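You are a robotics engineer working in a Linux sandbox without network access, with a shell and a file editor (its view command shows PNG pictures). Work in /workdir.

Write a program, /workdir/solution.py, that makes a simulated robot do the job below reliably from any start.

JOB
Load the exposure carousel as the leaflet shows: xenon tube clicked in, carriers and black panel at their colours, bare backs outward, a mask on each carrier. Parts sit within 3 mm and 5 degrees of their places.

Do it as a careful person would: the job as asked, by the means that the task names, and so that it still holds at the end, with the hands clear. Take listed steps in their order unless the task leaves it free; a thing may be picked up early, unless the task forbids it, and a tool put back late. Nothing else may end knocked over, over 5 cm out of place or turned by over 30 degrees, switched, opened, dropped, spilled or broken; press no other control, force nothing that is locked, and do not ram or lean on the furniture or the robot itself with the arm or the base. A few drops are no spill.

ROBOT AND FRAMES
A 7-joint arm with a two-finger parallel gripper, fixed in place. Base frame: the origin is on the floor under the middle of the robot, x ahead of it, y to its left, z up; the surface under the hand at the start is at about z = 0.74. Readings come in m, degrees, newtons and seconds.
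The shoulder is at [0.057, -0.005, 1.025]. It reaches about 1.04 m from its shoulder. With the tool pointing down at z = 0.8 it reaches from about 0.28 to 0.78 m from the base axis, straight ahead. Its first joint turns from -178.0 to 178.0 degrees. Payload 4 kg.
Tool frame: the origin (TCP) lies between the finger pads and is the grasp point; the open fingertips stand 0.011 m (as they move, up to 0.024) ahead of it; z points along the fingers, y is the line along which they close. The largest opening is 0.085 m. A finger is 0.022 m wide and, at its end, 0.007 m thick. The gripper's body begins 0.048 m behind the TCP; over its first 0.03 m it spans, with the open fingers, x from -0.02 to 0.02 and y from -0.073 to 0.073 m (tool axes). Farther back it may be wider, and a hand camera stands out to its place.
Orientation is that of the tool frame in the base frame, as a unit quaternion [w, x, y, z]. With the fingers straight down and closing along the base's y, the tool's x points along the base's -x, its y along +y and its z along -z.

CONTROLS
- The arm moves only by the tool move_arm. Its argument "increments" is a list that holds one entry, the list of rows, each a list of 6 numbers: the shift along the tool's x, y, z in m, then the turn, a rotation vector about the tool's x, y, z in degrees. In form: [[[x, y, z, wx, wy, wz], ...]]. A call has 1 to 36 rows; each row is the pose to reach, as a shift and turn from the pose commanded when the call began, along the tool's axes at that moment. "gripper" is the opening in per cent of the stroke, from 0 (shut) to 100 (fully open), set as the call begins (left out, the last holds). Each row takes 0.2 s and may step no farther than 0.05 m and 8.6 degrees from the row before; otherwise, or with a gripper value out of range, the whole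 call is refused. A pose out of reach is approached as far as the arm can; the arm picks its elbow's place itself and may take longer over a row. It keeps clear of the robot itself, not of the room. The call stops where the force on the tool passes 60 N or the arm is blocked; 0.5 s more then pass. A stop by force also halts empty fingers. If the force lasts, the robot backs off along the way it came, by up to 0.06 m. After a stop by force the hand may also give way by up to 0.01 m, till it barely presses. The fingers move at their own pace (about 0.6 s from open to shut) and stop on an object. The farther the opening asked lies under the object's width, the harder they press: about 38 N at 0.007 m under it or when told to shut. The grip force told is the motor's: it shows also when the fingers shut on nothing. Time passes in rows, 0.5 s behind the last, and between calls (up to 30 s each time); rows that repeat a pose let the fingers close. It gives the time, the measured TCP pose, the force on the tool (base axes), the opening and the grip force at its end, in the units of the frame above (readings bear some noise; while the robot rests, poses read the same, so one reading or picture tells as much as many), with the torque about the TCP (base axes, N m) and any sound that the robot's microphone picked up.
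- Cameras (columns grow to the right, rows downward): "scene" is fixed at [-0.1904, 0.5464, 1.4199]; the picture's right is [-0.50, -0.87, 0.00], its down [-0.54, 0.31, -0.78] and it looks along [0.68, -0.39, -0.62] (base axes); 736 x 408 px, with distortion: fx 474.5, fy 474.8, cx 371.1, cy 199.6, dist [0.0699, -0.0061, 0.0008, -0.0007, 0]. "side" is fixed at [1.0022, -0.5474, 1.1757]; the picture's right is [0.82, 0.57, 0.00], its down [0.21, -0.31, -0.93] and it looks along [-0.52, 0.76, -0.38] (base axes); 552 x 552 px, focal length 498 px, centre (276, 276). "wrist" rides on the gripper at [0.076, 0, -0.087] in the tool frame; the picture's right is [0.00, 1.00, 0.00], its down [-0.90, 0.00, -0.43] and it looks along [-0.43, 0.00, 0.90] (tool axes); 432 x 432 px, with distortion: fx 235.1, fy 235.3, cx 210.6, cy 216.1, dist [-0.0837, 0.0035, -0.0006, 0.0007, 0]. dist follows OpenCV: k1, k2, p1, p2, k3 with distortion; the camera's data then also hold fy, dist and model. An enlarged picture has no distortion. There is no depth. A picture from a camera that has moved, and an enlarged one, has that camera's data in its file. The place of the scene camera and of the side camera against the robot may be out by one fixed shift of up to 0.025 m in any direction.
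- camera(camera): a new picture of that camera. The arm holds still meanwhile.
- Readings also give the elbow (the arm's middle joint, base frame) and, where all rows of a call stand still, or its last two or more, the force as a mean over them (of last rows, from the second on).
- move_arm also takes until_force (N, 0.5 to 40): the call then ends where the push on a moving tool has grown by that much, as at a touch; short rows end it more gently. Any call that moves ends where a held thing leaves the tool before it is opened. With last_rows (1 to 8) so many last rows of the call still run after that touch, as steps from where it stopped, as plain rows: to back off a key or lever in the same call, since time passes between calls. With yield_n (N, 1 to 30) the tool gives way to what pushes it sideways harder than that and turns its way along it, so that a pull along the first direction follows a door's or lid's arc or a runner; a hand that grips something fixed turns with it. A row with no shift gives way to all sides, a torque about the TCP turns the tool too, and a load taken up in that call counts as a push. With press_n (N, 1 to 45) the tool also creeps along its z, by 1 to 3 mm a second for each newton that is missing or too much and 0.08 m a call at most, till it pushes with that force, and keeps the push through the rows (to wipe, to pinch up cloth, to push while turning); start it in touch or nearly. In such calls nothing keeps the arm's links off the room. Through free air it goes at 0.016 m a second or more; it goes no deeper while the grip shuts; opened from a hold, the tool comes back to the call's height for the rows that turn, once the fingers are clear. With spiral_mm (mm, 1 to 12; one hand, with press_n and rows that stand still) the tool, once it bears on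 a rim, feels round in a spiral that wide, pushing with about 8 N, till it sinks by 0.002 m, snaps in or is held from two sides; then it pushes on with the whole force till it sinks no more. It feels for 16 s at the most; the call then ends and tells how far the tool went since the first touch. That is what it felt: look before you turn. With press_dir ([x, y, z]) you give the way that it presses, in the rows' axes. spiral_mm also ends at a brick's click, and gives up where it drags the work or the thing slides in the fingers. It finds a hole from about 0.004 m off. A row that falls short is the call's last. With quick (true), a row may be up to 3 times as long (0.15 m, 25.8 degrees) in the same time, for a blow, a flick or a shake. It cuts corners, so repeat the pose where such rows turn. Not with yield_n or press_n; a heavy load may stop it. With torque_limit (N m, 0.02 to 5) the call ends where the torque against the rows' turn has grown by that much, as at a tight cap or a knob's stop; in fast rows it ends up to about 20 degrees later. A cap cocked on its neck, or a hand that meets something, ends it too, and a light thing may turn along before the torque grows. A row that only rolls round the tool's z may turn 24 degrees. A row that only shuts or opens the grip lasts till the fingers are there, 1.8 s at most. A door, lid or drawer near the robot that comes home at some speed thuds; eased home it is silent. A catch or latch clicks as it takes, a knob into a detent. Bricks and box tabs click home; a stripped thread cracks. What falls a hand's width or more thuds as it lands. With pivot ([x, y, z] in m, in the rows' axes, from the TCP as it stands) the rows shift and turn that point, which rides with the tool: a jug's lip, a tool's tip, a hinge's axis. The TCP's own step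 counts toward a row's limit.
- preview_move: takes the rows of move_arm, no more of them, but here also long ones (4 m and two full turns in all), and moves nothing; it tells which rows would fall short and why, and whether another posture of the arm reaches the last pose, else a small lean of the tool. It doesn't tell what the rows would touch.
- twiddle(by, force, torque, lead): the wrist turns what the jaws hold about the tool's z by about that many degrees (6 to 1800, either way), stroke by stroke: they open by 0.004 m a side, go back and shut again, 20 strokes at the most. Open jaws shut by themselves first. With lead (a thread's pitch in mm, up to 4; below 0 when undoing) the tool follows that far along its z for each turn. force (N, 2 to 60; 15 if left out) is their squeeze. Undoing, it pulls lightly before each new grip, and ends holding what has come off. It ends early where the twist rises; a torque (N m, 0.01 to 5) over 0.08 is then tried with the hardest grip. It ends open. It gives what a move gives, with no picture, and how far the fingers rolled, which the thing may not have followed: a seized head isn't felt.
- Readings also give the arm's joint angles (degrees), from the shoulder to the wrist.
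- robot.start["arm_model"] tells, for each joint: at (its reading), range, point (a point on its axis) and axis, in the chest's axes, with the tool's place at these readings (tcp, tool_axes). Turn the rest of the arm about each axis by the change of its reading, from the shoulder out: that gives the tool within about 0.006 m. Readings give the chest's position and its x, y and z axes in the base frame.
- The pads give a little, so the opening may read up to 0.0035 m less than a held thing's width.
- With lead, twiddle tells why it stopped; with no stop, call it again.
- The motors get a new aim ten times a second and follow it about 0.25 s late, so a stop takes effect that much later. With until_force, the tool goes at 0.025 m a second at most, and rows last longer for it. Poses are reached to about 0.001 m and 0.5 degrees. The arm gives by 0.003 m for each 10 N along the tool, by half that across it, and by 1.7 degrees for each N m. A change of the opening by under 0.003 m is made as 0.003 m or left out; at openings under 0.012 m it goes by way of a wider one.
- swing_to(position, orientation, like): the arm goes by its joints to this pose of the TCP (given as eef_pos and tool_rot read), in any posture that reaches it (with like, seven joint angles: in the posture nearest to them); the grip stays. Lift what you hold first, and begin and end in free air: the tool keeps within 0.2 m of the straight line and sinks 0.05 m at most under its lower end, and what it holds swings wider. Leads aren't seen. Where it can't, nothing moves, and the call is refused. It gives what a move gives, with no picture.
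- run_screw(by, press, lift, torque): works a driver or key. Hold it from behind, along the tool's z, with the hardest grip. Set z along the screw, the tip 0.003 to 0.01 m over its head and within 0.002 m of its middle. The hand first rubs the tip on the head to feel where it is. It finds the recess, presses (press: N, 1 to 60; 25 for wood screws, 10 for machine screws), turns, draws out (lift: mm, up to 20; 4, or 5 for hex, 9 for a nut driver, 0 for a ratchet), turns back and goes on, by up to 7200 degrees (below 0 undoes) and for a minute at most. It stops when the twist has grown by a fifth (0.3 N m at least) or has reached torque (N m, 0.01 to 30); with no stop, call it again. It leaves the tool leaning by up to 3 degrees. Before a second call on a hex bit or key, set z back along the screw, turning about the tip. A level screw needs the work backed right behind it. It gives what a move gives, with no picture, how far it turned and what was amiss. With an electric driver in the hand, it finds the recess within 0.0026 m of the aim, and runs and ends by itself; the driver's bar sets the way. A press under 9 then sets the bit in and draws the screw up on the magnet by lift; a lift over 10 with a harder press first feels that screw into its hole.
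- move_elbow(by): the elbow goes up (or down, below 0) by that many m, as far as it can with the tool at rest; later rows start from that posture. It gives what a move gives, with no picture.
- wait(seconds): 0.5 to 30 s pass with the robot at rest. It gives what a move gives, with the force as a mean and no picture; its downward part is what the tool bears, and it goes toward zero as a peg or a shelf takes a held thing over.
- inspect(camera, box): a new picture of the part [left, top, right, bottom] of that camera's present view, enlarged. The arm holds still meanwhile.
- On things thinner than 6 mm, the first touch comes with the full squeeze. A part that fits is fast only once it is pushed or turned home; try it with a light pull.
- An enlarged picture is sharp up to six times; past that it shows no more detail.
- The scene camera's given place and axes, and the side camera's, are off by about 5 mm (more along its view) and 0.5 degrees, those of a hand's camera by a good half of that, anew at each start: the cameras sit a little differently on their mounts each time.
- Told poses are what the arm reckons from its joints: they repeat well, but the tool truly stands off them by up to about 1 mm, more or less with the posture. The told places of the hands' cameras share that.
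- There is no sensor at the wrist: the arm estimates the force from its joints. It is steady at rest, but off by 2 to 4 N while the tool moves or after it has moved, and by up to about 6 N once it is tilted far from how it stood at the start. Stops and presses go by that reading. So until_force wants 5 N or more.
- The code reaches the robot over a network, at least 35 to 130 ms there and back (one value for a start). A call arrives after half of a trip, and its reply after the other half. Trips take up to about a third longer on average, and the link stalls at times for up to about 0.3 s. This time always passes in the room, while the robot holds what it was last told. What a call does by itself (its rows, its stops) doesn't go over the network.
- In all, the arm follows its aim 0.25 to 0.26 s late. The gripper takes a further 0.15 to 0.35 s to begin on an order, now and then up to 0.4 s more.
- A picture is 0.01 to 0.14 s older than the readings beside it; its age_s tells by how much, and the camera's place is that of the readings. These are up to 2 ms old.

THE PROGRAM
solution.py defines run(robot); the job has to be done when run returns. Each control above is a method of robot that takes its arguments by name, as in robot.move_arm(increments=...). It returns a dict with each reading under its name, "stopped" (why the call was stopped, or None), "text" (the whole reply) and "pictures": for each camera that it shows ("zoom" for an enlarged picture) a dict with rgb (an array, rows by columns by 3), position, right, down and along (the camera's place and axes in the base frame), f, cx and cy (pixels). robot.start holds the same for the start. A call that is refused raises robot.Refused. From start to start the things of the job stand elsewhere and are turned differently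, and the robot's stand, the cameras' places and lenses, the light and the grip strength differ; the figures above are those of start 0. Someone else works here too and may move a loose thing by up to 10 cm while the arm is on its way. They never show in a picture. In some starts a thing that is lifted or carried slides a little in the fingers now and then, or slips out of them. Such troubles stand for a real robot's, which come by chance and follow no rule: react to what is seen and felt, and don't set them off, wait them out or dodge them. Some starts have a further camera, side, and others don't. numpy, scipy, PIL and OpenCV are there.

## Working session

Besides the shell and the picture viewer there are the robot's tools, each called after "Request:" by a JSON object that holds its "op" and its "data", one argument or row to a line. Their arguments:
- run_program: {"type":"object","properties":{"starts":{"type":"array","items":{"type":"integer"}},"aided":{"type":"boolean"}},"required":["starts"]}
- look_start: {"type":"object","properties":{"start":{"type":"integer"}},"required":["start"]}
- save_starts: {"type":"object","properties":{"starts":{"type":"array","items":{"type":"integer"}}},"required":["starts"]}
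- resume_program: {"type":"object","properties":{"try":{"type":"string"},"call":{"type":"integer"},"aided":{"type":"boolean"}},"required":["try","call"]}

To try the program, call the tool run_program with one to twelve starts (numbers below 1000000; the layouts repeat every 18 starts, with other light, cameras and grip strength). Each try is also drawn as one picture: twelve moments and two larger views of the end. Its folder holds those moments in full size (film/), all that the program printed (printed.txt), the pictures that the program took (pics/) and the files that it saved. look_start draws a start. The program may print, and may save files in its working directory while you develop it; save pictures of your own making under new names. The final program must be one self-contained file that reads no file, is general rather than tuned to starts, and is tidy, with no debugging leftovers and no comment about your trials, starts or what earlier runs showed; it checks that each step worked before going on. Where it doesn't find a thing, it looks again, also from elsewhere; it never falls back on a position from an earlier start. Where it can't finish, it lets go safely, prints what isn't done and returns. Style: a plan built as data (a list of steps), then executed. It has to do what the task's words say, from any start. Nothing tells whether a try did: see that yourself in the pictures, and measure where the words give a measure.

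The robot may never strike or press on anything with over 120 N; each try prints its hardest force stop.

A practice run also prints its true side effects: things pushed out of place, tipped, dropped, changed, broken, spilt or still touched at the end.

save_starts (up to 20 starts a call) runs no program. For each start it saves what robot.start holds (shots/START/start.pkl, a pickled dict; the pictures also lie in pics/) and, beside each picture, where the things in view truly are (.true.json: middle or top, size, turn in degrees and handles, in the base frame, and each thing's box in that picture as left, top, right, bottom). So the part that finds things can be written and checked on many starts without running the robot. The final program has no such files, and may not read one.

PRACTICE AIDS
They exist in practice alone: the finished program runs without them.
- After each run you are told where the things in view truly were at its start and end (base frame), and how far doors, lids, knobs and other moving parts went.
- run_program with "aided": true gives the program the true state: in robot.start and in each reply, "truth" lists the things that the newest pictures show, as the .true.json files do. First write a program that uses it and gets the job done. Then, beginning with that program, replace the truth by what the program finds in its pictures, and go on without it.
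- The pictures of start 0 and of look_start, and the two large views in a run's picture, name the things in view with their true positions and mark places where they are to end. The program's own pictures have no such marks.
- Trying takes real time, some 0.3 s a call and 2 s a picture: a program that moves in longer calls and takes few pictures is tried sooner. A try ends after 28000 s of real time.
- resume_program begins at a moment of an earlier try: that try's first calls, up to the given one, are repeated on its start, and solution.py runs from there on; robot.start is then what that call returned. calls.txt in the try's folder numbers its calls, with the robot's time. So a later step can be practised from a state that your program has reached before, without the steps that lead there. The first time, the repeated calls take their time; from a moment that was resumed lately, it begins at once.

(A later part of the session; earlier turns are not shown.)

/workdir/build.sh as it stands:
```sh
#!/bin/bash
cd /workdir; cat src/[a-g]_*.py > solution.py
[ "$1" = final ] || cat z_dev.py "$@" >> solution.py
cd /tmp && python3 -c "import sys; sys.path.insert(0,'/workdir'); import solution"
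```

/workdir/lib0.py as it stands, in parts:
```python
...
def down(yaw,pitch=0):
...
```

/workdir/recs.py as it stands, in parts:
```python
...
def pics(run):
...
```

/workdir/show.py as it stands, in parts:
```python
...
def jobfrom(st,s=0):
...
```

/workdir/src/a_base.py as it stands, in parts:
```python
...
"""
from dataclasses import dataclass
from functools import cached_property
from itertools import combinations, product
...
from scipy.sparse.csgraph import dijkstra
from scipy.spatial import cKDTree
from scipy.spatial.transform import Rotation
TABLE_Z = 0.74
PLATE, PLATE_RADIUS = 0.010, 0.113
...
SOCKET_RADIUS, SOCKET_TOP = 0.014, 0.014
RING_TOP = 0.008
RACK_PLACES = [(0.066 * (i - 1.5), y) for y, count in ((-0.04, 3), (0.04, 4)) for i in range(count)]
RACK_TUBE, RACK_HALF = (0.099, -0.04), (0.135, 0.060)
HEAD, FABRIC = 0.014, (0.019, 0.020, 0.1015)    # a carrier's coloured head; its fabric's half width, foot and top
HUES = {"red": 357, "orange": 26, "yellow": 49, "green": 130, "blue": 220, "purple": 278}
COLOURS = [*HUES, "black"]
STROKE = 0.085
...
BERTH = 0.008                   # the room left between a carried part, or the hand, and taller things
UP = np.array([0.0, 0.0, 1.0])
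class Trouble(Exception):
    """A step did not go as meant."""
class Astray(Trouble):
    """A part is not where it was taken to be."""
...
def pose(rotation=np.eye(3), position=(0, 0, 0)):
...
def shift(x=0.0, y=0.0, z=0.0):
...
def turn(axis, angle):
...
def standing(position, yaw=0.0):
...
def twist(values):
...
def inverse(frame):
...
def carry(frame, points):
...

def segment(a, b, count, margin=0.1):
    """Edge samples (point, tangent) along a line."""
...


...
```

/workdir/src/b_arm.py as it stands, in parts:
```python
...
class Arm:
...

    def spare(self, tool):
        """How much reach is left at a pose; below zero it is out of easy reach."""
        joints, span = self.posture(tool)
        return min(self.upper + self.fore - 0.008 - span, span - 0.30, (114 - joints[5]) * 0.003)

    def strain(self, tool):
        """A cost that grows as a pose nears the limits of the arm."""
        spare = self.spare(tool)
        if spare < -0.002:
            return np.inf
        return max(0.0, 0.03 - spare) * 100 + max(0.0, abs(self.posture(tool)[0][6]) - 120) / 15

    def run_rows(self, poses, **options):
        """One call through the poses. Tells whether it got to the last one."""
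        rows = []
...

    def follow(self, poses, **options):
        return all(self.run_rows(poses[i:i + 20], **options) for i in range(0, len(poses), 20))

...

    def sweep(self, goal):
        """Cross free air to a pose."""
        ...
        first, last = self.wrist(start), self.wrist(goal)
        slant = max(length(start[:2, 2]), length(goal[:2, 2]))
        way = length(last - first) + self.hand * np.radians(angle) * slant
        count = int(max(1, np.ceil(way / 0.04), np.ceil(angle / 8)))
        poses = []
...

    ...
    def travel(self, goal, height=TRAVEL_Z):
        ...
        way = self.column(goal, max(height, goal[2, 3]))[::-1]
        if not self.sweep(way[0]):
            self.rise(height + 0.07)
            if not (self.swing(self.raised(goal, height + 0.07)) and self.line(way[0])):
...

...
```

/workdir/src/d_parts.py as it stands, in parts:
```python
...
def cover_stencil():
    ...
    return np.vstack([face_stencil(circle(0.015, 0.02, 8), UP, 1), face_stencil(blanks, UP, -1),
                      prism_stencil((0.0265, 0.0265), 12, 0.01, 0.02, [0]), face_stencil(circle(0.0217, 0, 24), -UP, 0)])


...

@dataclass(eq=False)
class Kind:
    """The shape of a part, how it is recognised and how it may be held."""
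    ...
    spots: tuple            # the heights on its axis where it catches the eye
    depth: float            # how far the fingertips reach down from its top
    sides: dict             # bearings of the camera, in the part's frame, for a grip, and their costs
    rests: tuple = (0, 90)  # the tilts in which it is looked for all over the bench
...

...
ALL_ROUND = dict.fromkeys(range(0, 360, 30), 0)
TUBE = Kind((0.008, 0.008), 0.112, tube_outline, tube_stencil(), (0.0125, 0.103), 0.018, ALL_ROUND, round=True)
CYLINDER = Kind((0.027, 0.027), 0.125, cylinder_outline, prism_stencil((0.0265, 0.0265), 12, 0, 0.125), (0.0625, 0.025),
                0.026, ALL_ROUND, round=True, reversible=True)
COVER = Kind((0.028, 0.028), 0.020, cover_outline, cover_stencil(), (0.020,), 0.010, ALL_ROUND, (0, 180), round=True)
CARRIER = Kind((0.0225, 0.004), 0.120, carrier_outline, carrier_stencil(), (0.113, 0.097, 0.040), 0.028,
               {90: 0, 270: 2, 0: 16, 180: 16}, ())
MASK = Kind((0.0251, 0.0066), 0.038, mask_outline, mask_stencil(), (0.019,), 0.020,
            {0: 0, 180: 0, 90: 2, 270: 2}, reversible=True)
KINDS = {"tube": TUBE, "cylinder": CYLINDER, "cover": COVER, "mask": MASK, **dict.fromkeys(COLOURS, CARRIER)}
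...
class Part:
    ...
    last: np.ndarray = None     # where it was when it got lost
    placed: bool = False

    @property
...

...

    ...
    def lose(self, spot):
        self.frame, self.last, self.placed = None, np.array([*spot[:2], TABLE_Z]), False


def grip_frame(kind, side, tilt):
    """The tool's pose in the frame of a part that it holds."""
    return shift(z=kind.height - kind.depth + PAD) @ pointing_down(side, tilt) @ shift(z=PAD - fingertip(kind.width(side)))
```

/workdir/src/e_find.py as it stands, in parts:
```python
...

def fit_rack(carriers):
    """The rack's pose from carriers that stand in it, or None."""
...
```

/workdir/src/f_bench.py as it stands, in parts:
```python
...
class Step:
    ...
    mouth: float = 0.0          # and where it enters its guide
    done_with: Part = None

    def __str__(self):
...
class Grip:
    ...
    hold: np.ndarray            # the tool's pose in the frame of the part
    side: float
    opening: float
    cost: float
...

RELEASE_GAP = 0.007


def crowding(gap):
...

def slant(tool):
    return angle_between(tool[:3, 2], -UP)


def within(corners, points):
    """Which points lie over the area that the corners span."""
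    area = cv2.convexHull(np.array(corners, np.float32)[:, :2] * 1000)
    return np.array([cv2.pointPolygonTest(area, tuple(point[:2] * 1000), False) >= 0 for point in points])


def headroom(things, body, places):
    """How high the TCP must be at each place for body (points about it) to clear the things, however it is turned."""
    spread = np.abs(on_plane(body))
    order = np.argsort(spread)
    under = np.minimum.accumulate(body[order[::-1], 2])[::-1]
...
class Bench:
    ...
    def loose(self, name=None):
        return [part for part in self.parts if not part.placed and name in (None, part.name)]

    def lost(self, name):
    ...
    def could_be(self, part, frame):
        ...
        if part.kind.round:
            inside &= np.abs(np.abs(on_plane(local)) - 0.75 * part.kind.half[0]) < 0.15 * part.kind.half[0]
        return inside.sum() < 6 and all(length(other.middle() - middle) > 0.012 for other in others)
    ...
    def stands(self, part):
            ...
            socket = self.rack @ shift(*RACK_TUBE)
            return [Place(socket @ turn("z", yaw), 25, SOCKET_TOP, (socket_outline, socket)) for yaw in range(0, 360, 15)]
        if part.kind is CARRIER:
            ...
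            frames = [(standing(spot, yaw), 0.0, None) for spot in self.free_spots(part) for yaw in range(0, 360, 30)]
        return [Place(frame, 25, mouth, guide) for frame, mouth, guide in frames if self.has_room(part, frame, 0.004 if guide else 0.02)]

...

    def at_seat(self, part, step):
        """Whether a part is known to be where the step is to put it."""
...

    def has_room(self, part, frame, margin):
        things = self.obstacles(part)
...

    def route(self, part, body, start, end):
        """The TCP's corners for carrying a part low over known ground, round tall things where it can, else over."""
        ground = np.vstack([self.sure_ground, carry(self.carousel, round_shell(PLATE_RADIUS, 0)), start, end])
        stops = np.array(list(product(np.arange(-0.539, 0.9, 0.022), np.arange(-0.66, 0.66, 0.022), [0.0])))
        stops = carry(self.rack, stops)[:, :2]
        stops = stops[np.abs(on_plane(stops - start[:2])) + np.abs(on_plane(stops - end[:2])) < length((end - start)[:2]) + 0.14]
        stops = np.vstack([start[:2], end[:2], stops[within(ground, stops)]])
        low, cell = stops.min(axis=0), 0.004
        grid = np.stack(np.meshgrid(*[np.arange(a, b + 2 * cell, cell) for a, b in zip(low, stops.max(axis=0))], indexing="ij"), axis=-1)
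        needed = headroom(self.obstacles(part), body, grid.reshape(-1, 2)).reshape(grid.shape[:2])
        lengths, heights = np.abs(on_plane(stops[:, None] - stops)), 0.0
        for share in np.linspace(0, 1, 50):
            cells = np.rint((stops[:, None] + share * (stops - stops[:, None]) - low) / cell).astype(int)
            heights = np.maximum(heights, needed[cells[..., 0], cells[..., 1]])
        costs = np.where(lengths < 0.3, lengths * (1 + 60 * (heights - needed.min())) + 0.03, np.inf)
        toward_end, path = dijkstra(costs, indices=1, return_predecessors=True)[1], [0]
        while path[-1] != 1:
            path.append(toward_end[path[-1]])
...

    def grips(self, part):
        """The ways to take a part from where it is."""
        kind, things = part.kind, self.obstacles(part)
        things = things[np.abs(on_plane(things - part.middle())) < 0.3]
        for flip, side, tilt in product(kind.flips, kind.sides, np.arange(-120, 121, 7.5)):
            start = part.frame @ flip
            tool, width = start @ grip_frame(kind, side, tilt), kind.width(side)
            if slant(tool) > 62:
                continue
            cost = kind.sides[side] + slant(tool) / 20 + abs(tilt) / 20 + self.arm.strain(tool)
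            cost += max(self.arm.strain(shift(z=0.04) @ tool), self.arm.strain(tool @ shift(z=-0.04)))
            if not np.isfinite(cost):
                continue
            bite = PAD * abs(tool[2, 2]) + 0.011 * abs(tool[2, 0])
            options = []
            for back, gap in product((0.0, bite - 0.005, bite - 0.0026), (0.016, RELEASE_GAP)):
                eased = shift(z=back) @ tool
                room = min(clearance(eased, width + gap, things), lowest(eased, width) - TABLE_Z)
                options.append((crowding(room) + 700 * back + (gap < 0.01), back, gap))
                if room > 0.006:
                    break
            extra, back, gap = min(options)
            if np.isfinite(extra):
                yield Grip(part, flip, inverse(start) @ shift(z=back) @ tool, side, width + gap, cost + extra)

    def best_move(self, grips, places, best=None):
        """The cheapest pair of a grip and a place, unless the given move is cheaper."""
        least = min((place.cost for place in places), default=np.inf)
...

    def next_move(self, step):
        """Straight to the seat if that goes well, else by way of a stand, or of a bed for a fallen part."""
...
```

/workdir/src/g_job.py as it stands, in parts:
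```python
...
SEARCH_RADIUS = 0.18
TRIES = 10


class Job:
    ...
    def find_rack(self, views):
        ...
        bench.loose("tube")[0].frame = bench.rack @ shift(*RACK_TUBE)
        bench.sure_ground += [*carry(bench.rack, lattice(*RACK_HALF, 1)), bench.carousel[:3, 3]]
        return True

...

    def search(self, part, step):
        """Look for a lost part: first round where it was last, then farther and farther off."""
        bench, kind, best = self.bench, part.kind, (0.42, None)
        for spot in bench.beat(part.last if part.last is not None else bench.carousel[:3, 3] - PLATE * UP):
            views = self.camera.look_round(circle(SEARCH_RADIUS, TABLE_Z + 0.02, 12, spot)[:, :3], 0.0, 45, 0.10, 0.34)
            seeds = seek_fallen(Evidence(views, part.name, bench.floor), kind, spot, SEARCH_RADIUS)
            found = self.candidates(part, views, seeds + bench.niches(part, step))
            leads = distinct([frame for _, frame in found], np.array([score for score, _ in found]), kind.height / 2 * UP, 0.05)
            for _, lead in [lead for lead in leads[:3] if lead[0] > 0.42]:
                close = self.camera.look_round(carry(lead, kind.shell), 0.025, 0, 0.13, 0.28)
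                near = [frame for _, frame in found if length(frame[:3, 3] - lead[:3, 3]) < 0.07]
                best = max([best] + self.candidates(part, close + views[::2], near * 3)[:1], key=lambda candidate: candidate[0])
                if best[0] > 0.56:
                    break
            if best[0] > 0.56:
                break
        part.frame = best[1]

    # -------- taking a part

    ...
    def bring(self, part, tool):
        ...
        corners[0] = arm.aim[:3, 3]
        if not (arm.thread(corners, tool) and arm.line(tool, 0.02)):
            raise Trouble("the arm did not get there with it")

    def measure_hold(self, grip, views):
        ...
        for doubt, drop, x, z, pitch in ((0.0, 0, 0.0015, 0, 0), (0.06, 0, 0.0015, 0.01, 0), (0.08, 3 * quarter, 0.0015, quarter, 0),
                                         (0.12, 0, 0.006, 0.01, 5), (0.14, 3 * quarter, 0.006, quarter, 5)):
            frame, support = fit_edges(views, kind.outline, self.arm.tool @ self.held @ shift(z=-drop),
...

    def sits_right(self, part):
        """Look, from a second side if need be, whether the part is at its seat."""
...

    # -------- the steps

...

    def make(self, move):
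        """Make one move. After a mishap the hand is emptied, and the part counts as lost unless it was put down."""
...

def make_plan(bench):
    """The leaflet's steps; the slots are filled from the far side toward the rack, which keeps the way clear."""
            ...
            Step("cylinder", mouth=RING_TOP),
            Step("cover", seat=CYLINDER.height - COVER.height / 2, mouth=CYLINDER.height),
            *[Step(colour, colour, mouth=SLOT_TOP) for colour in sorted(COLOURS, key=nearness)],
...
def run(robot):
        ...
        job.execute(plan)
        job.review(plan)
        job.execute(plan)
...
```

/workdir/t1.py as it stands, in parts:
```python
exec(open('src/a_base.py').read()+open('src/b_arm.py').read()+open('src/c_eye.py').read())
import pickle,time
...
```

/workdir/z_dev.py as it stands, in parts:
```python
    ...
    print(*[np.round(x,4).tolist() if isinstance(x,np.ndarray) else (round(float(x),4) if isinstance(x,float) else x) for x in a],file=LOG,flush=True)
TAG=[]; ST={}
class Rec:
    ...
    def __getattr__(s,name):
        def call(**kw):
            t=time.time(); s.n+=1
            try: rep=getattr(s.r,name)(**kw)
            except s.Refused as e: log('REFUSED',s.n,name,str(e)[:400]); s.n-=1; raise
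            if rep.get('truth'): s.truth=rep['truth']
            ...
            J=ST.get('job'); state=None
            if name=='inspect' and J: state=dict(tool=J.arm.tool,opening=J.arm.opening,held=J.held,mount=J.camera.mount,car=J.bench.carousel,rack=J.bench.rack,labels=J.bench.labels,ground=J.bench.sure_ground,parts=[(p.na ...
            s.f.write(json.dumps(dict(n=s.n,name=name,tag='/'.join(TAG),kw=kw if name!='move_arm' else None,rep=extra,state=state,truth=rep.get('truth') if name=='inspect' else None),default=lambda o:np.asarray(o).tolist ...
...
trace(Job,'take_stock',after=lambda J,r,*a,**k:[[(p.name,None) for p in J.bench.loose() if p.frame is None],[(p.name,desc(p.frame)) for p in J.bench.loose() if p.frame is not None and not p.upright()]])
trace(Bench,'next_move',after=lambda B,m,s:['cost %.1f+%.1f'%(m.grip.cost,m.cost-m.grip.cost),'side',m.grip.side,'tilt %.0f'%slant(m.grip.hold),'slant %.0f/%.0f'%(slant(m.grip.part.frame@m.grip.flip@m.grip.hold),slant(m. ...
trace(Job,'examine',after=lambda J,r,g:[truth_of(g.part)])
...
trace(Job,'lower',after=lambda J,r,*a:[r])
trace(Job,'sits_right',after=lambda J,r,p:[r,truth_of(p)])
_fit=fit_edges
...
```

```bash
cd /workdir && python3 - <<'E'
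def edit(path, *pairs):
    s=open(path).read()
    for a,b in pairs:
        assert s.count(a)==1,(path,s.count(a),a[:70])
        s=s.replace(a,b)
    open(path,'w').write(s)
open('ed.py','w').write('''def edit(path, *pairs):
    s=open(path).read()
    for a,b in pairs:
        assert s.count(a)==1,(path,s.count(a),a[:70])
        s=s.replace(a,b)
    open(path,'w').write(s)
def block(path, first, last, new):
    """replace from the line containing first up to (not including) the line containing last"""
    s=open(path).read(); assert s.count(first)==1,(first,s.count(first))
    i=s.rfind('\\n',0,s.index(first))+1; j=s.rfind('\\n',0,s.index(last,i+len(first)))+1 if last else len(s)
    open(path,'w').write(s[:i]+new+s[j:])
''')
from ed import *
edit('src/a_base.py',
("from dataclasses import dataclass\n","from dataclasses import dataclass, replace\n"),
("from scipy.spatial import cKDTree","from scipy.spatial import Delaunay, cKDTree"),
("RING_TOP = 0.008\n","RING_TOP, COVER_PLUG = 0.008, 0.008\n"),
('''def segment(a, b, count, margin=0.1):''','''def slant(tool):
    return angle_between(tool[:3, 2], -UP)


def between(start, goal, step):
    """Poses on the straight way from start (left out) to goal, each within a row of the one before."""
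    rotation = Rotation.from_matrix(start[:3, :3].T @ goal[:3, :3]).as_rotvec()
    way = goal[:3, 3] - start[:3, 3]
    count = int(max(1, np.ceil(length(way) / step), np.ceil(np.degrees(length(rotation)) / 8.3)))
    return [pose(start[:3, :3] @ Rotation.from_rotvec(rotation * s).as_matrix(), start[:3, 3] + way * s)
            for s in np.arange(1, count + 1) / count]


def segment(a, b, count, margin=0.1):'''))
block('src/b_arm.py','    def spare(self, tool):','    def run_rows','''    def spare(self, tool):
        """How much reach is left at a pose; below zero it is out of easy reach."""
        joints, span = self.posture(tool)
        return min(self.upper + self.fore - 0.008 - span, span - 0.26, (114 - joints[5]) * 0.003)

    def strain(self, tool):
        """A cost that grows as a pose nears the limits of the arm, or the line where its wrist flips over."""
        spare, (*_, roll, bend, spin) = self.spare(tool), self.posture(tool)[0]
        fold = bend * (heading(roll)[0] + abs(heading(roll)[1]) / 2)
        if spare < -0.002 or fold < 8:
            return np.inf
        return max(0.0, 0.03 - spare) * 100 + max(0.0, 20 - fold) / 3 + max(0.0, abs(spin) - 120) / 15

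''')
block('src/b_arm.py','    def follow(self','    def sweep(self','''    def follow(self, poses, step=0.048, **options):
        poses = [row for start, goal in zip([self.aim, *poses], poses) for row in between(start, goal, step)]
        return all(self.run_rows(poses[i:i + 20], **options) for i in range(0, len(poses), 20))

    def line(self, goal, step=0.03, **options):
        """Go straight to a pose that is turned only a little from the present one."""
        return self.follow([goal], step, **options)

    def turning(self, goal):
        """The turn to a pose, the way round that the last joint allows: orientations by share, and its size.

        A slanted hand comes upright on its way through a wide turn.
        """
        start = self.aim
        spun = self.posture(start)[0]
        spun[6] = self.joints[6] + wrap(spun[6] - self.joints[6])
        wanted = self.posture(goal)[0]
        rough = wanted[6] - spun[6] + wrap(wanted[0] - spun[0])
        yaw = rough + wrap(bearing(goal[:3, 1]) - bearing(start[:3, 1]) - rough)
        rest = Rotation.from_matrix(start[:3, :3].T @ (turn("z", -yaw) @ goal)[:3, :3]).as_rotvec()

        def turned(share):
            tool = turn("z", yaw * share) @ start @ twist(np.r_[0, 0, 0, rest * share])
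            righting = np.radians(slant(tool)) * min(1.0, abs(yaw) / 60 * min(share, 1 - share))
            return (twist(np.r_[0, 0, 0, unit(np.cross(tool[:3, 2], -UP)) * righting]) @ tool)[:3, :3]

        return turned, abs(yaw) + np.degrees(length(rest))

    def thread(self, corners, goal):
        """Go from corner to corner with the TCP, turning as goal has it, if the reach allows that."""
        turned, angle = self.turning(goal)
        lengths = np.linalg.norm(np.diff(corners, axis=0), axis=1)
        progress = np.cumsum(np.r_[0, lengths]) / lengths.sum()

        def legs(shares):
            counts = np.ceil(np.maximum(lengths / 0.025, np.diff(shares) * angle / 7.5)).astype(int)
            return [[pose(turned(shares[i] + s * (shares[i + 1] - shares[i])), corners[i] + s * (corners[i + 1] - corners[i]))
                     for s in np.arange(1, count + 1) / count] for i, count in enumerate(counts) if count]

        def reach(choice):
            return min(0.0, *map(self.spare, sum(choice, [])))

        best = max((legs(progress ** power) for power in (1, 2, 5, 0.5, 0.2)), key=reach)
        return reach(best) > -0.006 and all(self.follow([self.raised(tool, 0) for tool in leg]) for leg in best)

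''')
edit('src/b_arm.py',
("        slant = max(length(start[:2, 2]), length(goal[:2, 2]))\n        way = length(last - first) + self.hand * np.radians(angle) * slant\n",
 "        way = length(last - first) + self.hand * np.radians(angle) * max(length(start[:2, 2]), length(goal[:2, 2]))\n"),
("        if not self.sweep(way[0]):\n","        if self.joints[5] < 0 or not self.sweep(way[0]):\n"))

edit('src/d_parts.py',
("prism_stencil((0.0265, 0.0265), 12, 0.01, 0.02, [0])","prism_stencil((0.0265, 0.0265), 12, COVER_PLUG, 0.02, [0])"),
("""    depth: float            # how far the fingertips reach down from its top
""","""    sure: float             # the score from which a find counts as certain
    holds: tuple            # the heights on its axis where it may be gripped; the first while it stands
"""),
("(0.0125, 0.103), 0.018, ALL_ROUND, round=True)","(0.0125, 0.103), 0.56,\n            (0.104, 0.012), ALL_ROUND, round=True)"),
("                0.026, ALL_ROUND, round=True, reversible=True)","                0.58, (0.109, 0.0625), ALL_ROUND, round=True, reversible=True)"),
("(0.020,), 0.010, ALL_ROUND, (0, 180), round=True)","(0.020,), 0.72,\n             (0.020, 0.013), ALL_ROUND, (0, 180), round=True)"),
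("(0.113, 0.097, 0.040), 0.028,\n               {90: 0,","(0.113, 0.097, 0.040), 0.56,\n               (0.102, 0.080, 0.060, 0.035, 0.014), {90: 0,"),
("(0.019,), 0.020,\n            {0: 0,","(0.019,), 0.64,\n            (0.028, 0.019), {0: 0,"),
("    placed: bool = False\n","    step: object = None         # the step that it has fulfilled\n"),
("self.frame, self.last, self.placed = None, np.array([*spot[:2], TABLE_Z]), False","self.frame, self.last, self.step = None, np.array([*spot[:2], TABLE_Z]), None"),
("""def grip_frame(kind, side, tilt):
    \"\"\"The tool's pose in the frame of a part that it holds.\"\"\"
    return shift(z=kind.height - kind.depth + PAD) @""","""def grip_frame(kind, spot, side, tilt):
    \"\"\"The tool's pose in the frame of a part that it holds.\"\"\"
    return shift(z=spot) @"""))

p='src/f_bench.py'
edit(p,
("@dataclass\nclass Step:","@dataclass(eq=False)\nclass Step:"),
("    done_with: Part = None\n","    failures: int = 0\n"),
("    side: float\n    opening: float","    spot: float\n    side: float\n    opening: float"),
("RELEASE_GAP = 0.007\n","RELEASE_GAP = 0.007\nDETOUR = 22                     # the cost of putting a part down on the way\n"),
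('''def slant(tool):
    return angle_between(tool[:3, 2], -UP)


''',''),
('''    area = cv2.convexHull(np.array(corners, np.float32)[:, :2] * 1000)
    return np.array([cv2.pointPolygonTest(area, tuple(point[:2] * 1000), False) >= 0 for point in points])
''','''    return Delaunay(np.array(corners)[:, :2]).find_simplex(points[..., :2]) >= 0
'''),
("if not part.placed and name in (None, part.name)]\n","""if part.step is None and name in (None, part.name)]

    def open_steps(self, plan):
        return [step for step in plan if all(part.step is not step for part in self.parts)]
"""),
("np.abs(np.abs(on_plane(local)) - 0.75 * part.kind.half[0]) < 0.15 * part.kind.half[0]","np.abs(np.abs(on_plane(local)) / part.kind.half[0] - 0.68) < 0.1"),
("Place(socket @ turn(\"z\", yaw), 25,","Place(socket @ turn(\"z\", yaw), DETOUR,"),
("        return [Place(frame, 25, mouth, guide) for frame, mouth, guide in frames if self.has_room(part, frame, 0.004 if guide else 0.02)]",
 "        return [Place(frame, DETOUR, mouth, guide) for frame, mouth, guide in frames\n                if self.has_room(part, frame, 0.004 if guide else 0.02)]"))
block(p,'    def at_seat(self','    def has_room','''    def seat_at(self, part, step):
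        """The pose of the step's seat if the part has come to rest in it, else None."""
        ends = [(0, 0, 0), (0, 0, part.kind.height)] + [(0, 0.02, 0)] * (not part.kind.round)
        for flip, seat in product(part.kind.flips, self.seats(step)):
            if np.linalg.norm(carry(part.frame @ flip, ends) - carry(seat.frame, ends), axis=1).max() < 0.005:
                return seat.frame
        return None

    def beds(self, part):
        """Places where a fallen part can be laid, on any of its sides, so that a slanted hand can stand it up."""
        kind, places = part.kind, []
        for spot, yaw, side in product(self.free_spots(part), range(0, 360, 30), range(0, 360, 90)):
            frame = (standing(spot + kind.width(side + 90) / 2 * UP, yaw) @ turn("x", 90) @ turn("z", 90 - side)
                     @ shift(z=-kind.height / 2))
            strain = self.arm.strain(frame @ grip_frame(kind, kind.holds[0], side, -45))
            if np.isfinite(strain) and self.has_room(part, frame, 0.015):
                places.append(Place(frame, DETOUR + strain))
        return places

''')
block(p,'    def route(self','        toward_end, path','''    def route(self, part, body, start, end):
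        """The TCP's corners for carrying a part low and well over the bench, round tall things where it can, else over."""
        ground = np.vstack([self.sure_ground, carry(self.carousel, round_shell(PLATE_RADIUS, 0))])
        stops = np.array(list(product(np.arange(-0.539, 0.9, 0.022), np.arange(-0.66, 0.66, 0.022), [0.0])))
        stops = carry(self.rack, stops)[:, :2]
        stops = stops[np.abs(on_plane(stops - start[:2])) + np.abs(on_plane(stops - end[:2])) < length((end - start)[:2]) + 0.14]
        stops = np.vstack([start[:2], end[:2], stops[within([*ground, start, end], stops)]])
        low, cell = stops.min(axis=0), 0.004
        grid = np.stack(np.meshgrid(*[np.arange(a, b + 2 * cell, cell) for a, b in zip(low, stops.max(axis=0))], indexing="ij"), axis=-1)
        needed = headroom(self.obstacles(part), body, grid.reshape(-1, 2)).reshape(grid.shape[:2])
        outside = ~within(ground, grid)
        lengths, heights, astray = np.abs(on_plane(stops[:, None] - stops)), 0.0, 0.0
        for share in np.linspace(0, 1, 50):
            cells = tuple(np.rint((stops[:, None] + share * (stops - stops[:, None]) - low) / cell).astype(int).T)
            heights, astray = np.maximum(heights, needed[cells].T), astray + outside[cells].T / 50
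        costs = np.where(lengths < 0.3, lengths * (1 + 60 * (heights - needed.min()) + 4 * astray) + 0.03, np.inf)
''')
block(p,'    def grips(self','    def best_move','''    def grips(self, part):
        """The ways to take a part from where it is."""
        kind, things = part.kind, self.obstacles(part)
        things = things[np.abs(on_plane(things - part.middle())) < 0.3]
        spots = kind.holds[:1] if part.upright() else kind.holds
        for flip, spot, side, tilt in product(kind.flips, spots, kind.sides, np.arange(-180, 180, 7.5)):
            start, hold, width = part.frame @ flip, grip_frame(kind, spot, side, tilt), kind.width(side)
            tool = start @ hold
            if slant(tool) > 62 or clearance(hold, width + 0.008, kind.shell) < 0.003:
                continue
            cost = kind.sides[side] + slant(tool) / 20 + abs(tilt) / 20 + 4 * (spot != spots[0]) + self.arm.strain(tool)
            cost += max(self.arm.strain(shift(z=0.04) @ tool), self.arm.strain(tool @ shift(z=-0.04)))
            if not np.isfinite(cost):
                continue
            bite = PAD * abs(tool[2, 2]) + 0.011 * abs(tool[2, 0])
            options = []
            for back, gap in product((0.0, bite - 0.005, bite - 0.0026), (0.016, RELEASE_GAP)):
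                eased = shift(z=back) @ tool
                room = min(clearance(eased, width + gap, things), lowest(eased, width) - TABLE_Z)
                options.append((crowding(room) + 700 * back + (gap < 0.01), back, gap))
                if room > 0.006:
                    break
            extra, back, gap = min(options)
            if np.isfinite(extra):
                yield Grip(part, flip, inverse(start) @ shift(z=back) @ tool, spot, side, width + gap, cost + extra)

''')
block(p,'    def next_move(self',None,'''    def cheapest(self, parts, step, halts):
        """The first move of the cheapest way to the step's seat, with the cost of the whole way, or None.

        halts make the places where a part may be put down on the way, those nearest to the end first.
        """
        grips = {part: list(self.grips(part)) for part in parts}
        seats = [seat for seat in self.seats(step) if step.part not in COLOURS or self.has_room(parts[0], seat.frame, 0.001)]
        move = self.best_move(sum(grips.values(), []), seats)
        for level, part in product(range(len(halts)), parts):
            places = halts[level](part) if seats and grips[part] and (not move or move.cost > DETOUR * (level + 1)) else []
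            for _ in range(8):
                first = self.best_move(grips[part], places, move)
                if first is move:
                    break
                places.remove(first.place)
                rest = self.supposing({part: first.place.frame}, [part], step, halts[:level])
                if rest and (not move or first.cost + rest.cost < move.cost):
                    move = replace(first, cost=first.cost + rest.cost)
                    if rest.cost < DETOUR * (level + 1):
                        break
        return move

    def supposing(self, frames, *task):
        """What cheapest would give if some parts were elsewhere."""
        before = {part: part.frame for part in frames}
        for part in frames:
            part.frame = frames[part]
        move = self.cheapest(*task)
        for part in frames:
            part.frame = before[part]
        return move

    def clearing(self, part, step):
        """A move that takes a loaded carrier back to the rack, if without one or two of them a fallen part can be got at."""
        masked = [other.step.slot for other in self.parts if other.kind is MASK and other.step]
        near = [other for other in self.parts if other.kind is CARRIER and other.step and other.name not in masked
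                and length(other.middle() - part.middle()) < 0.16]
        near.sort(key=lambda other: length(other.middle() - part.middle()))
        for group in [*combinations(near[:4], 1), *combinations(near[:4], 2), *combinations(near[:4], 3)]:
            if self.supposing(dict.fromkeys(group), [part], step, (self.stands, self.beds)):
                return self.best_move(list(self.grips(group[0])), self.stands(group[0]))
        return None

    def next_move(self, step):
        """The next move for a step. A part that has fallen onto a fixture goes before its fellows."""
        parts = [part for part in self.loose(step.part) if part.frame is not None]
        if not parts:
            raise Trouble(f"the {step.part} is not in sight")
        halts = (self.stands, self.beds)
        for part in [part for part in parts if self.on_fixture(part.middle(), 0.04) and len(parts) > 1]:
            move = self.cheapest([part], step, halts) or self.clearing(part, step)
            if move:
                return move
        move = self.cheapest(parts, step, halts) or self.clearing(parts[0], step)
        if not move:
            raise Trouble(f"no grip gets at the {step.part}")
        return move
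''')
E
grep -n 'depth\|placed\|done_with\|at_seat' src/*.py z_dev.py x_*.py show.py t14.py t10.py | cut -c1-170; cat t14.py
```

```text
src/c_eye.py:19:    def depth(self, points):
src/c_eye.py:74:        return pixels, np.c_[-tangents[:, 1], tangents[:, 0]], self.depth(edges[:, :3]) / self.focal
src/c_eye.py:219:        areas = stats[:, 4] * (view.depth(spots) / view.focal) ** 2
src/c_eye.py:260:        placed, found = carry_edges(arrange(values), edges), []
src/c_eye.py:262:            pixels, normals, size = view.across(placed)
src/c_eye.py:268:            ok = view.shows(placed[:, :3]) & (strength[best] > 12)
src/e_find.py:49:        placed = points @ frames[:, :3, :3].transpose(0, 2, 1) + frames[:, None, :3, 3]
src/e_find.py:50:        for view, values in self.readings(placed):
src/e_find.py:53:            yield view, placed, counts, values
src/e_find.py:69:        for view, placed, counts, values in self.lay(stencil, frames):
src/e_find.py:71:            points = placed[rows, columns]
src/e_find.py:75:            found += np.bincount(rows, 1 / (1 + (gaps * view.depth(points) / view.focal / blur) ** 2), len(frames))
src/f_bench.py:183:        """Poses in its guides, at any depth, in which a lost part may have come to rest."""
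src/g_job.py:25:        pixels, depths = self.pixels(self.arm.tool, points)
src/g_job.py:26:        half = np.ptp(pixels, axis=0).max() / 2 + margin / max(depths.min(), 0.05) * self.lens["f"]
src/g_job.py:242:        pads, quarter = standing((0, 0, kind.height - kind.depth + PAD), grip.side), kind.depth / 4
src/g_job.py:402:                if part.frame is not None and part.kind is not TUBE and bench.at_seat(part, step):
src/g_job.py:403:                    part.placed, step.done_with = True, part
src/g_job.py:407:                move.grip.part.placed, step.done_with = True, move.grip.part
src/g_job.py:413:        queue, stuck = [step for step in plan if not step.done_with], 0
src/g_job.py:429:            if step.part in ("cover", "black", "mask") and not self.sits_right(step.done_with):
src/g_job.py:430:                step.done_with.lose(step.done_with.middle())
src/g_job.py:431:                step.done_with = None
src/g_job.py:457:        left = "; ".join(str(step) for step in plan if not step.done_with)
z_dev.py:19:            if name=='inspect' and J: state=dict(tool=J.arm.tool,opening=J.arm.opening,held=J.held,mount=J.camera.mount,car=J.bench.carousel,rack=J.bench.rack
x_data.py:13:            DROP['at']=None; spot=J.arm.tool[:3,3].copy(); J.held=None; p.frame=None; p.placed=True
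x_drops.py:20:            bad=next(s for s in plan if not s.done_with); log('GIVE UP',bad,e); print('GIVE UP',bad,e)
show.py:15:    for p,(n,f,pl) in zip(B.parts,st['parts']): p.frame=None if f is None else np.array(f); p.placed=pl
t14.py:6:    for p,(n,f,pl) in zip(B.parts,st['parts']): p.frame=None if f is None else np.array(f); p.placed=pl
t14.py:22:        p.frame=m.place.frame; p.placed=True
t10.py:14:        p.frame=m.place.frame; p.placed=m.place.final
t10.py:15:        if p.placed: break
from show import *
COL=dict(red=(0,0,255),orange=(0,140,255),yellow=(0,200,200),green=(0,180,0),blue=(255,0,0),purple=(200,0,160),black=(0,0,0),mask=(200,200,0))
class R: pass
def fromstate(s,st):
    r=R(); r.start=load(s%18); J=Job(r); B=J.bench; B.carousel=np.array(st['car']); B.rack=np.array(st['rack']); B.labels=st['labels']; J.camera.mount=np.array(st['mount'])
    for p,(n,f,pl) in zip(B.parts,st['parts']): p.frame=None if f is None else np.array(f); p.placed=pl
    B.sure_ground=[*carry(B.rack, lattice(*RACK_HALF, 1)), B.carousel[:3,3]]+[p.middle() for p in B.parts if p.frame is not None]
    return J
if __name__=='__main__':
  ims=[]
  for s in (5,6,7,9):
    st=[r for n,t,f,r in pics(f'runs/010_start{s}') if 'examine' in t][0]['state']; J=fromstate(s,st); B=J.bench
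    o=B.obstacles(); a=np.full((520,520,3),255,np.uint8); ims.append(a); px=lambda p:(int((p[0]-0.03)*600),int((0.73-p[1])*600)); [cv2.circle(a,px(q),0,(150,150,150)) for q in o]; t=time.time()
    for step in make_plan(B):
        m=B.next_move(step); p=m.grip.part; p.frame=p.frame@m.grip.flip; J.arm.aim=p.frame@m.grip.hold; J.arm.joints=J.arm.posture(J.arm.aim)[0]; J.held=inverse(m.grip.hold)
        tool=shift(z=m.place.mouth+0.025)@m.place.frame@m.grip.hold
        if p.kind is MASK: tool=shift(*-0.05*heading(bearing(tool[:3,0])))@tool
        turned=J.arm.turning(tool)[0]; body=np.vstack([hand_points(m.grip.width),carry(J.held,p.kind.shell)]); body=np.vstack([body@turned(x).T for x in np.linspace(0,1,7)])
        c=B.route(p,body,J.arm.aim[:3,3],tool[:3,3]); foot=(c[::2,2]+body[:,2].min()-.74)*1000
        print(step.part[:3],'%.0f'%m.cost,foot.round().astype(int).tolist(),end=' ')
        for k in range(0,len(c),2): cv2.line(a,px(c[k]),px(c[k+1]),COL.get(step.part,(255,0,255)),1 if foot[k//2]<80 else 2,cv2.LINE_AA)
        p.frame=m.place.frame; p.placed=True
    print(round(time.time()-t))
  montage(ims,2,'m1.png')
```

```bash
cd /workdir && python3 - <<'E'
from ed import *
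p='src/g_job.py'
edit(p,
("        bench.sure_ground += [*carry(bench.rack, lattice(*RACK_HALF, 1)), bench.carousel[:3, 3]]\n",
 "        bench.sure_ground += [*carry(bench.rack, RACK_INLAND), bench.carousel[:3, 3]]\n"),
("""        if not (arm.thread(corners, tool) and arm.line(tool, 0.02)):
            raise Trouble("the arm did not get there with it")
""","""        if not (arm.thread(corners, tool) and arm.line(tool, 0.02)):
            arm.travel(tool, self.bench.obstacles(part)[:, 2].max() + 2 * BERTH - body[:, 2].min())
"""),
("""standing((0, 0, kind.height - kind.depth + PAD), grip.side), kind.depth / 4""","""standing(grip.spot * UP, grip.side), (kind.height - kind.holds[0] + PAD) / 4"""),
("(0.14, 3 * quarter, 0.006, quarter, 5)):","(0.14, 3 * quarter, 0.006, quarter, 5),\n                                         (0.16, 0, 0.005, 0.005, 12)):"),
("seat=CYLINDER.height - COVER.height / 2,","seat=CYLINDER.height - COVER_PLUG,"),
("""str(step) for step in plan if not step.done_with)""","""map(str, job.bench.open_steps(plan)))"""))
edit('src/a_base.py',("HEAD, FABRIC =","RACK_INLAND = [(x, y, 0) for x in (-0.135, 0.135) for y in (-0.008, 0.060)]     # all but the row at the bench's edge\nHEAD, FABRIC ="))
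block(p,'    def search(self, part, step):','    # -------- taking a part','''    def search(self, part, step):
        """Look for a lost part: first round where it was last, then farther and farther off."""
        bench, kind, best = self.bench, part.kind, (part.kind.sure - 0.07, None)
        for spot in bench.beat(part.last if part.last is not None else bench.carousel[:3, 3] - PLATE * UP):
            views = self.camera.look_round(circle(SEARCH_RADIUS, TABLE_Z + 0.02, 12, spot)[:, :3], 0.0, 45, 0.10, 0.34)
            seeds = seek_fallen(Evidence(views, part.name, bench.floor), kind, spot, SEARCH_RADIUS)
            found = self.candidates(part, views, seeds + bench.niches(part, step))
            leads = distinct([frame for _, frame in found], np.array([score for score, _ in found]), kind.height / 2 * UP, 0.05)
            for _, lead in [lead for lead in leads[:3] if lead[0] > kind.sure - 0.16]:
                close = self.camera.look_round(carry(lead, kind.shell), 0.025, 0, 0.13, 0.28)
                near = [frame for _, frame in found if length(frame[:3, 3] - lead[:3, 3]) < 0.07]
                best = max([best] + self.candidates(part, close + views[::2], near * 3)[:1], key=lambda candidate: candidate[0])
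                if best[0] > kind.sure:
                    break
            if best[0] > kind.sure:
                break
        part.frame = best[1]

''')
block(p,'    def sits_right(self','    # -------- the steps','''    def sits_right(self, part, seat):
        """Look, from a second side if need be, whether the part is at that seat, and a carrier the right way round."""
        kind = part.kind
        outward = bearing(self.arm.tool[:3, 0] if kind.round else seat[:3, 3] - self.bench.carousel[:3, 3])
        for sidestep in (0, 50):
            eye = seat[:3, 3] + 0.07 * heading(outward + sidestep)
            view = self.camera.look_from([*eye[:2], TABLE_Z + 0.28], carry(seat, kind.shell), 0.008)
            frame, support = fit_edges([view], kind.outline, seat, ways(0.003, 0.003, yaw=23 * (kind is COVER)), ways(z=0.0005))
            if support > 0.3 and length(frame[:3, 3] - seat[:3, 3]) < 0.003 and (kind is not CARRIER or right_way(view, part, frame)):
                return True
        return False

''')
block(p,'    def make(self, move):','def make_plan','''    def make(self, move, step):
        """Make one move. After a mishap the hand is emptied, and the part counts as lost unless it was put down."""
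        part = move.grip.part
        part.frame, part.step = part.frame @ move.grip.flip, None
        try:
            self.arm.open(STROKE)
            self.examine(move.grip)
            self.pick(move.grip)
            self.put(move)
            if move.place.final:
                if not self.sits_right(part, part.frame):
                    raise Astray("it is not at its seat")
                part.step = step
        except Trouble as trouble:
            print(f"The {part.name}: {trouble}; looking again.")
            if isinstance(trouble, Astray):
                self.dismissed.append((part.name, part.middle()))
                part.lose(part.middle())
            elif isinstance(trouble, Slipped):
                part.lose(self.arm.tool[:3, 3])
            self.put_back(move.grip)

    def perform(self, step):
        """Bring one part to its seat; after a mishap, look again and go on from what is there."""
        bench = self.bench
        for _ in range(TRIES):
            for part in bench.lost():
                if part.name == step.part or part.last is not None and not step.failures:
                    self.search(part, step)
            self.make(bench.next_move(step), step)
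            if not bench.open_steps([step]):
                return
        raise Trouble("too many tries")

''')
E
```

```text
(no output)
```

```bash
cd /workdir && python3 - <<'E'
from ed import *
p='src/g_job.py'
block(p,'    def perform(self, step):','def make_plan','''    def perform(self, step):
        """Bring one part to its seat; after a mishap, look again and go on from what is there."""
        bench = self.bench
        for _ in range(TRIES):
            for part in bench.lost(step.part):
                self.search(part, step)
                seat = None if part.frame is None or part.kind is TUBE else bench.seat_at(part, step)
                if seat is not None and self.sits_right(part, seat):
                    part.frame, part.step = seat, step
                    return
            self.make(bench.next_move(step), step)
            if not bench.open_steps([step]):
                return
        raise Trouble(f"the {step.part} did not get to its seat")

    def execute(self, plan):
        """Work through the open steps. One that fails gets another go, with a fresh look, after the others of its kind."""
        bench = self.bench
        while steps := bench.open_steps(plan):
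            step = min((step for step in steps if KINDS[step.part] is KINDS[steps[0].part]), key=lambda step: step.failures)
            for part in bench.loose(step.part):
                if step.failures and part.frame is not None and not part.upright():
                    part.lose(part.middle())
            try:
                self.perform(step)
            except Trouble:
                step.failures += 1
                if step.failures == GOES:
                    raise

    def review(self):
        """Check the topmost parts once more, and open the steps again that have come undone."""
        for part in self.bench.parts:
            if part.name in ("cover", "black", "mask") and not self.sits_right(part, part.frame):
                part.lose(part.middle())


''')
edit(p,("TRIES = 10\n","TRIES, GOES = 7, 3      # moves in one go at a step, and goes at it\n"),("job.review(plan)","job.review()"))
edit('src/e_find.py',('''def fit_rack(carriers):''','''def right_way(view, part, frame):
    """Whether the view shows a carrier's head and bare back where the pose has them."""
    frames = [frame @ flip @ turn("z", yaw) for flip in (np.eye(4), shift(z=CARRIER.height) @ turn("x", 180)) for yaw in (0, 180)]
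    scores = Evidence([view], part.name).match(CARRIER.stencil, np.array(frames))
    return scores[0] > scores.max() - 0.03


def fit_rack(carriers):'''))
edit('z_dev.py',("(p.name,p.frame,p.placed)","(p.name,p.frame,p.step is not None)"),("trace(Job,'sits_right',after=lambda J,r,p:","trace(Job,'sits_right',after=lambda J,r,p,s:"),
("            t=time.time(); s.n+=1\n","            t=time.time(); s.n+=1\n            if s.n>CAP[0]: raise SystemError('call cap')\n"),("TAG=[]; ST={}","TAG=[]; ST={}; CAP=[1300]"),
("'side',m.grip.side,","'spot',m.grip.spot,'side',m.grip.side,"),("['cost %.1f+%.1f'%","[m.grip.part.name,'cost %.1f+%.1f'%"))
edit('show.py',("p.placed=pl","p.step=Step(n,n if n in COLOURS else None) if pl else None"))
edit('x_drops.py',("bad=next(s for s in plan if not s.done_with);","bad=max(plan,key=lambda s:s.failures);"))
E
cat > t14.py <<'E'
from show import *
COL=dict(red=(0,0,255),orange=(0,140,255),yellow=(0,200,200),green=(0,180,0),blue=(255,0,0),purple=(200,0,160),black=(0,0,0),mask=(200,200,0))
def sim(J,m):
    B=J.bench; p=m.grip.part; p.frame=p.frame@m.grip.flip; A=J.arm; A.aim=p.frame@m.grip.hold; A.joints=A.posture(A.aim)[0]; J.held=inverse(m.grip.hold)
    tool=shift(z=m.place.mouth+0.025)@m.place.frame@m.grip.hold
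    if p.kind is MASK and m.place.final: tool=shift(*-0.05*heading(bearing(tool[:3,0])))@tool
    tool=A.raised(tool,0)
    turned=A.turning(tool)[0]; body=np.vstack([hand_points(m.grip.width),carry(J.held,p.kind.shell)]); body=np.vstack([body@turned(x).T for x in np.linspace(0,1,7)])
    c=B.route(p,body,A.aim[:3,3],tool[:3,3]); foot=(c[::2,2]+body[:,2].min()-.74)*1000
    R=[]; A.run_rows=lambda poses,**o:R.extend(poses) or setattr(A,'aim',poses[-1]) or True
    A.rise(c[0,2]); c[0]=A.aim[:3,3]; ok=A.thread(c,tool); worst=max(A.strain(r) for r in R) if R else 0
    p.frame=m.place.frame
    return c,foot,ok,worst
if __name__=='__main__':
  ims=[]
  for s in (5,6,7,9):
    st=[r for n,t,f,r in pics(f'runs/010_start{s}') if 'examine' in t][0]['state']; st.pop('ground',None); J=jobfrom(st,s); B=J.bench
    B.sure_ground=[*carry(B.rack,RACK_INLAND),B.carousel[:3,3]]+[p.middle() for p in B.parts if p.kind in (MASK,COVER,CYLINDER)]
    o=B.obstacles(); a=np.full((520,520,3),255,np.uint8); ims.append(a); px=lambda p:(int((p[0]-0.03)*600),int((0.73-p[1])*600)); [cv2.circle(a,px(q),0,(150,150,150)) for q in o]; t=time.time()
    for step in make_plan(B):
        m=B.next_move(step); c,foot,ok,w=sim(J,m); m.grip.part.step=step
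        print(step.part[:3],'%.0f'%m.cost,foot.round().astype(int).tolist(),'' if ok else 'HIGH','' if w<5 else 'w%.0f'%w,'' if m.place.final else 'STAGE',end=' ')
        for k in range(0,len(c),2): cv2.line(a,px(c[k]),px(c[k+1]),COL.get(step.part,(255,0,255)),1 if foot[k//2]<80 else 2,cv2.LINE_AA)
    print(round(time.time()-t))
  montage(ims,2,'m1.png')
E
./build.sh && python3 t14.py | tr -s ' '
```

```text
tub 0 [50] cyl 0 [50, 130] cov 0 [50, 95, 160] gre 4 [50, 50, 50, 50, 51] yel 6 [50, 50, 50, 51] blu 3 [50, 50, 51] red 9 [50, 51] pur 3 [51] bla 4 [50, 50, 50, 135] ora 3 [51] mas 6 [50, 155] mas 6 [50, 50, 83, 83, 155] mas 6 [50, 83, 155] mas 6 [50, 83, 155] mas 6 [50, 50, 83, 155] mas 11 [50, 83, 155] 11
tub 0 [50, 50] cyl 0 [50, 130] cov 4 [50, 76, 104, 159] gre 5 [50, 50, 50, 58] yel 6 [50, 50, 50, 51] blu 4 [50, 50, 50, 51] red 9 [50, 50, 57] pur 3 [51] bla 4 [50, 50, 51] ora 3 [51] mas 6 [50, 83, 155] mas 6 [50, 83, 155] mas 6 [50, 155] mas 7 [50, 83, 155] mas 12 [52, 57, 151] mas 13 [50, 63, 87, 139, 149] 10
tub 0 [50] cyl 0 [50, 130] cov 0 [50, 65, 95, 160] gre 4 [50, 50, 50, 50, 51] blu 6 [50, 50, 57] yel 6 [50, 51] pur 6 [51] red 10 [51] ora 3 [51] bla 3 [50, 51] mas 9 [50, 50, 50, 83, 149] mas 6 [50, 50, 50, 83, 155] mas 6 [50, 83, 155] mas 6 [50, 83, 155] mas 6 [50, 83, 155] mas 6 [50, 50, 50, 83, 155] 11
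tub 0 [50] cyl 0 [50, 130] cov 3 [50, 71, 100, 159] gre 6 [139, 60, 60, 60] yel 6 [50, 50, 50, 50, 51] blu 3 [50, 57] red 11 [50, 50, 51] pur 3 [51] bla 5 [50, 50, 51] ora 5 [50, 58] mas 6 [50, 50, 155] mas 6 [50, 50, 50, 83, 155] mas 6 [50, 50, 83, 155] mas 6 [50, 155] mas 9 [50, 59, 154] mas 9 [52, 52, 52, 85, 151] 12
```

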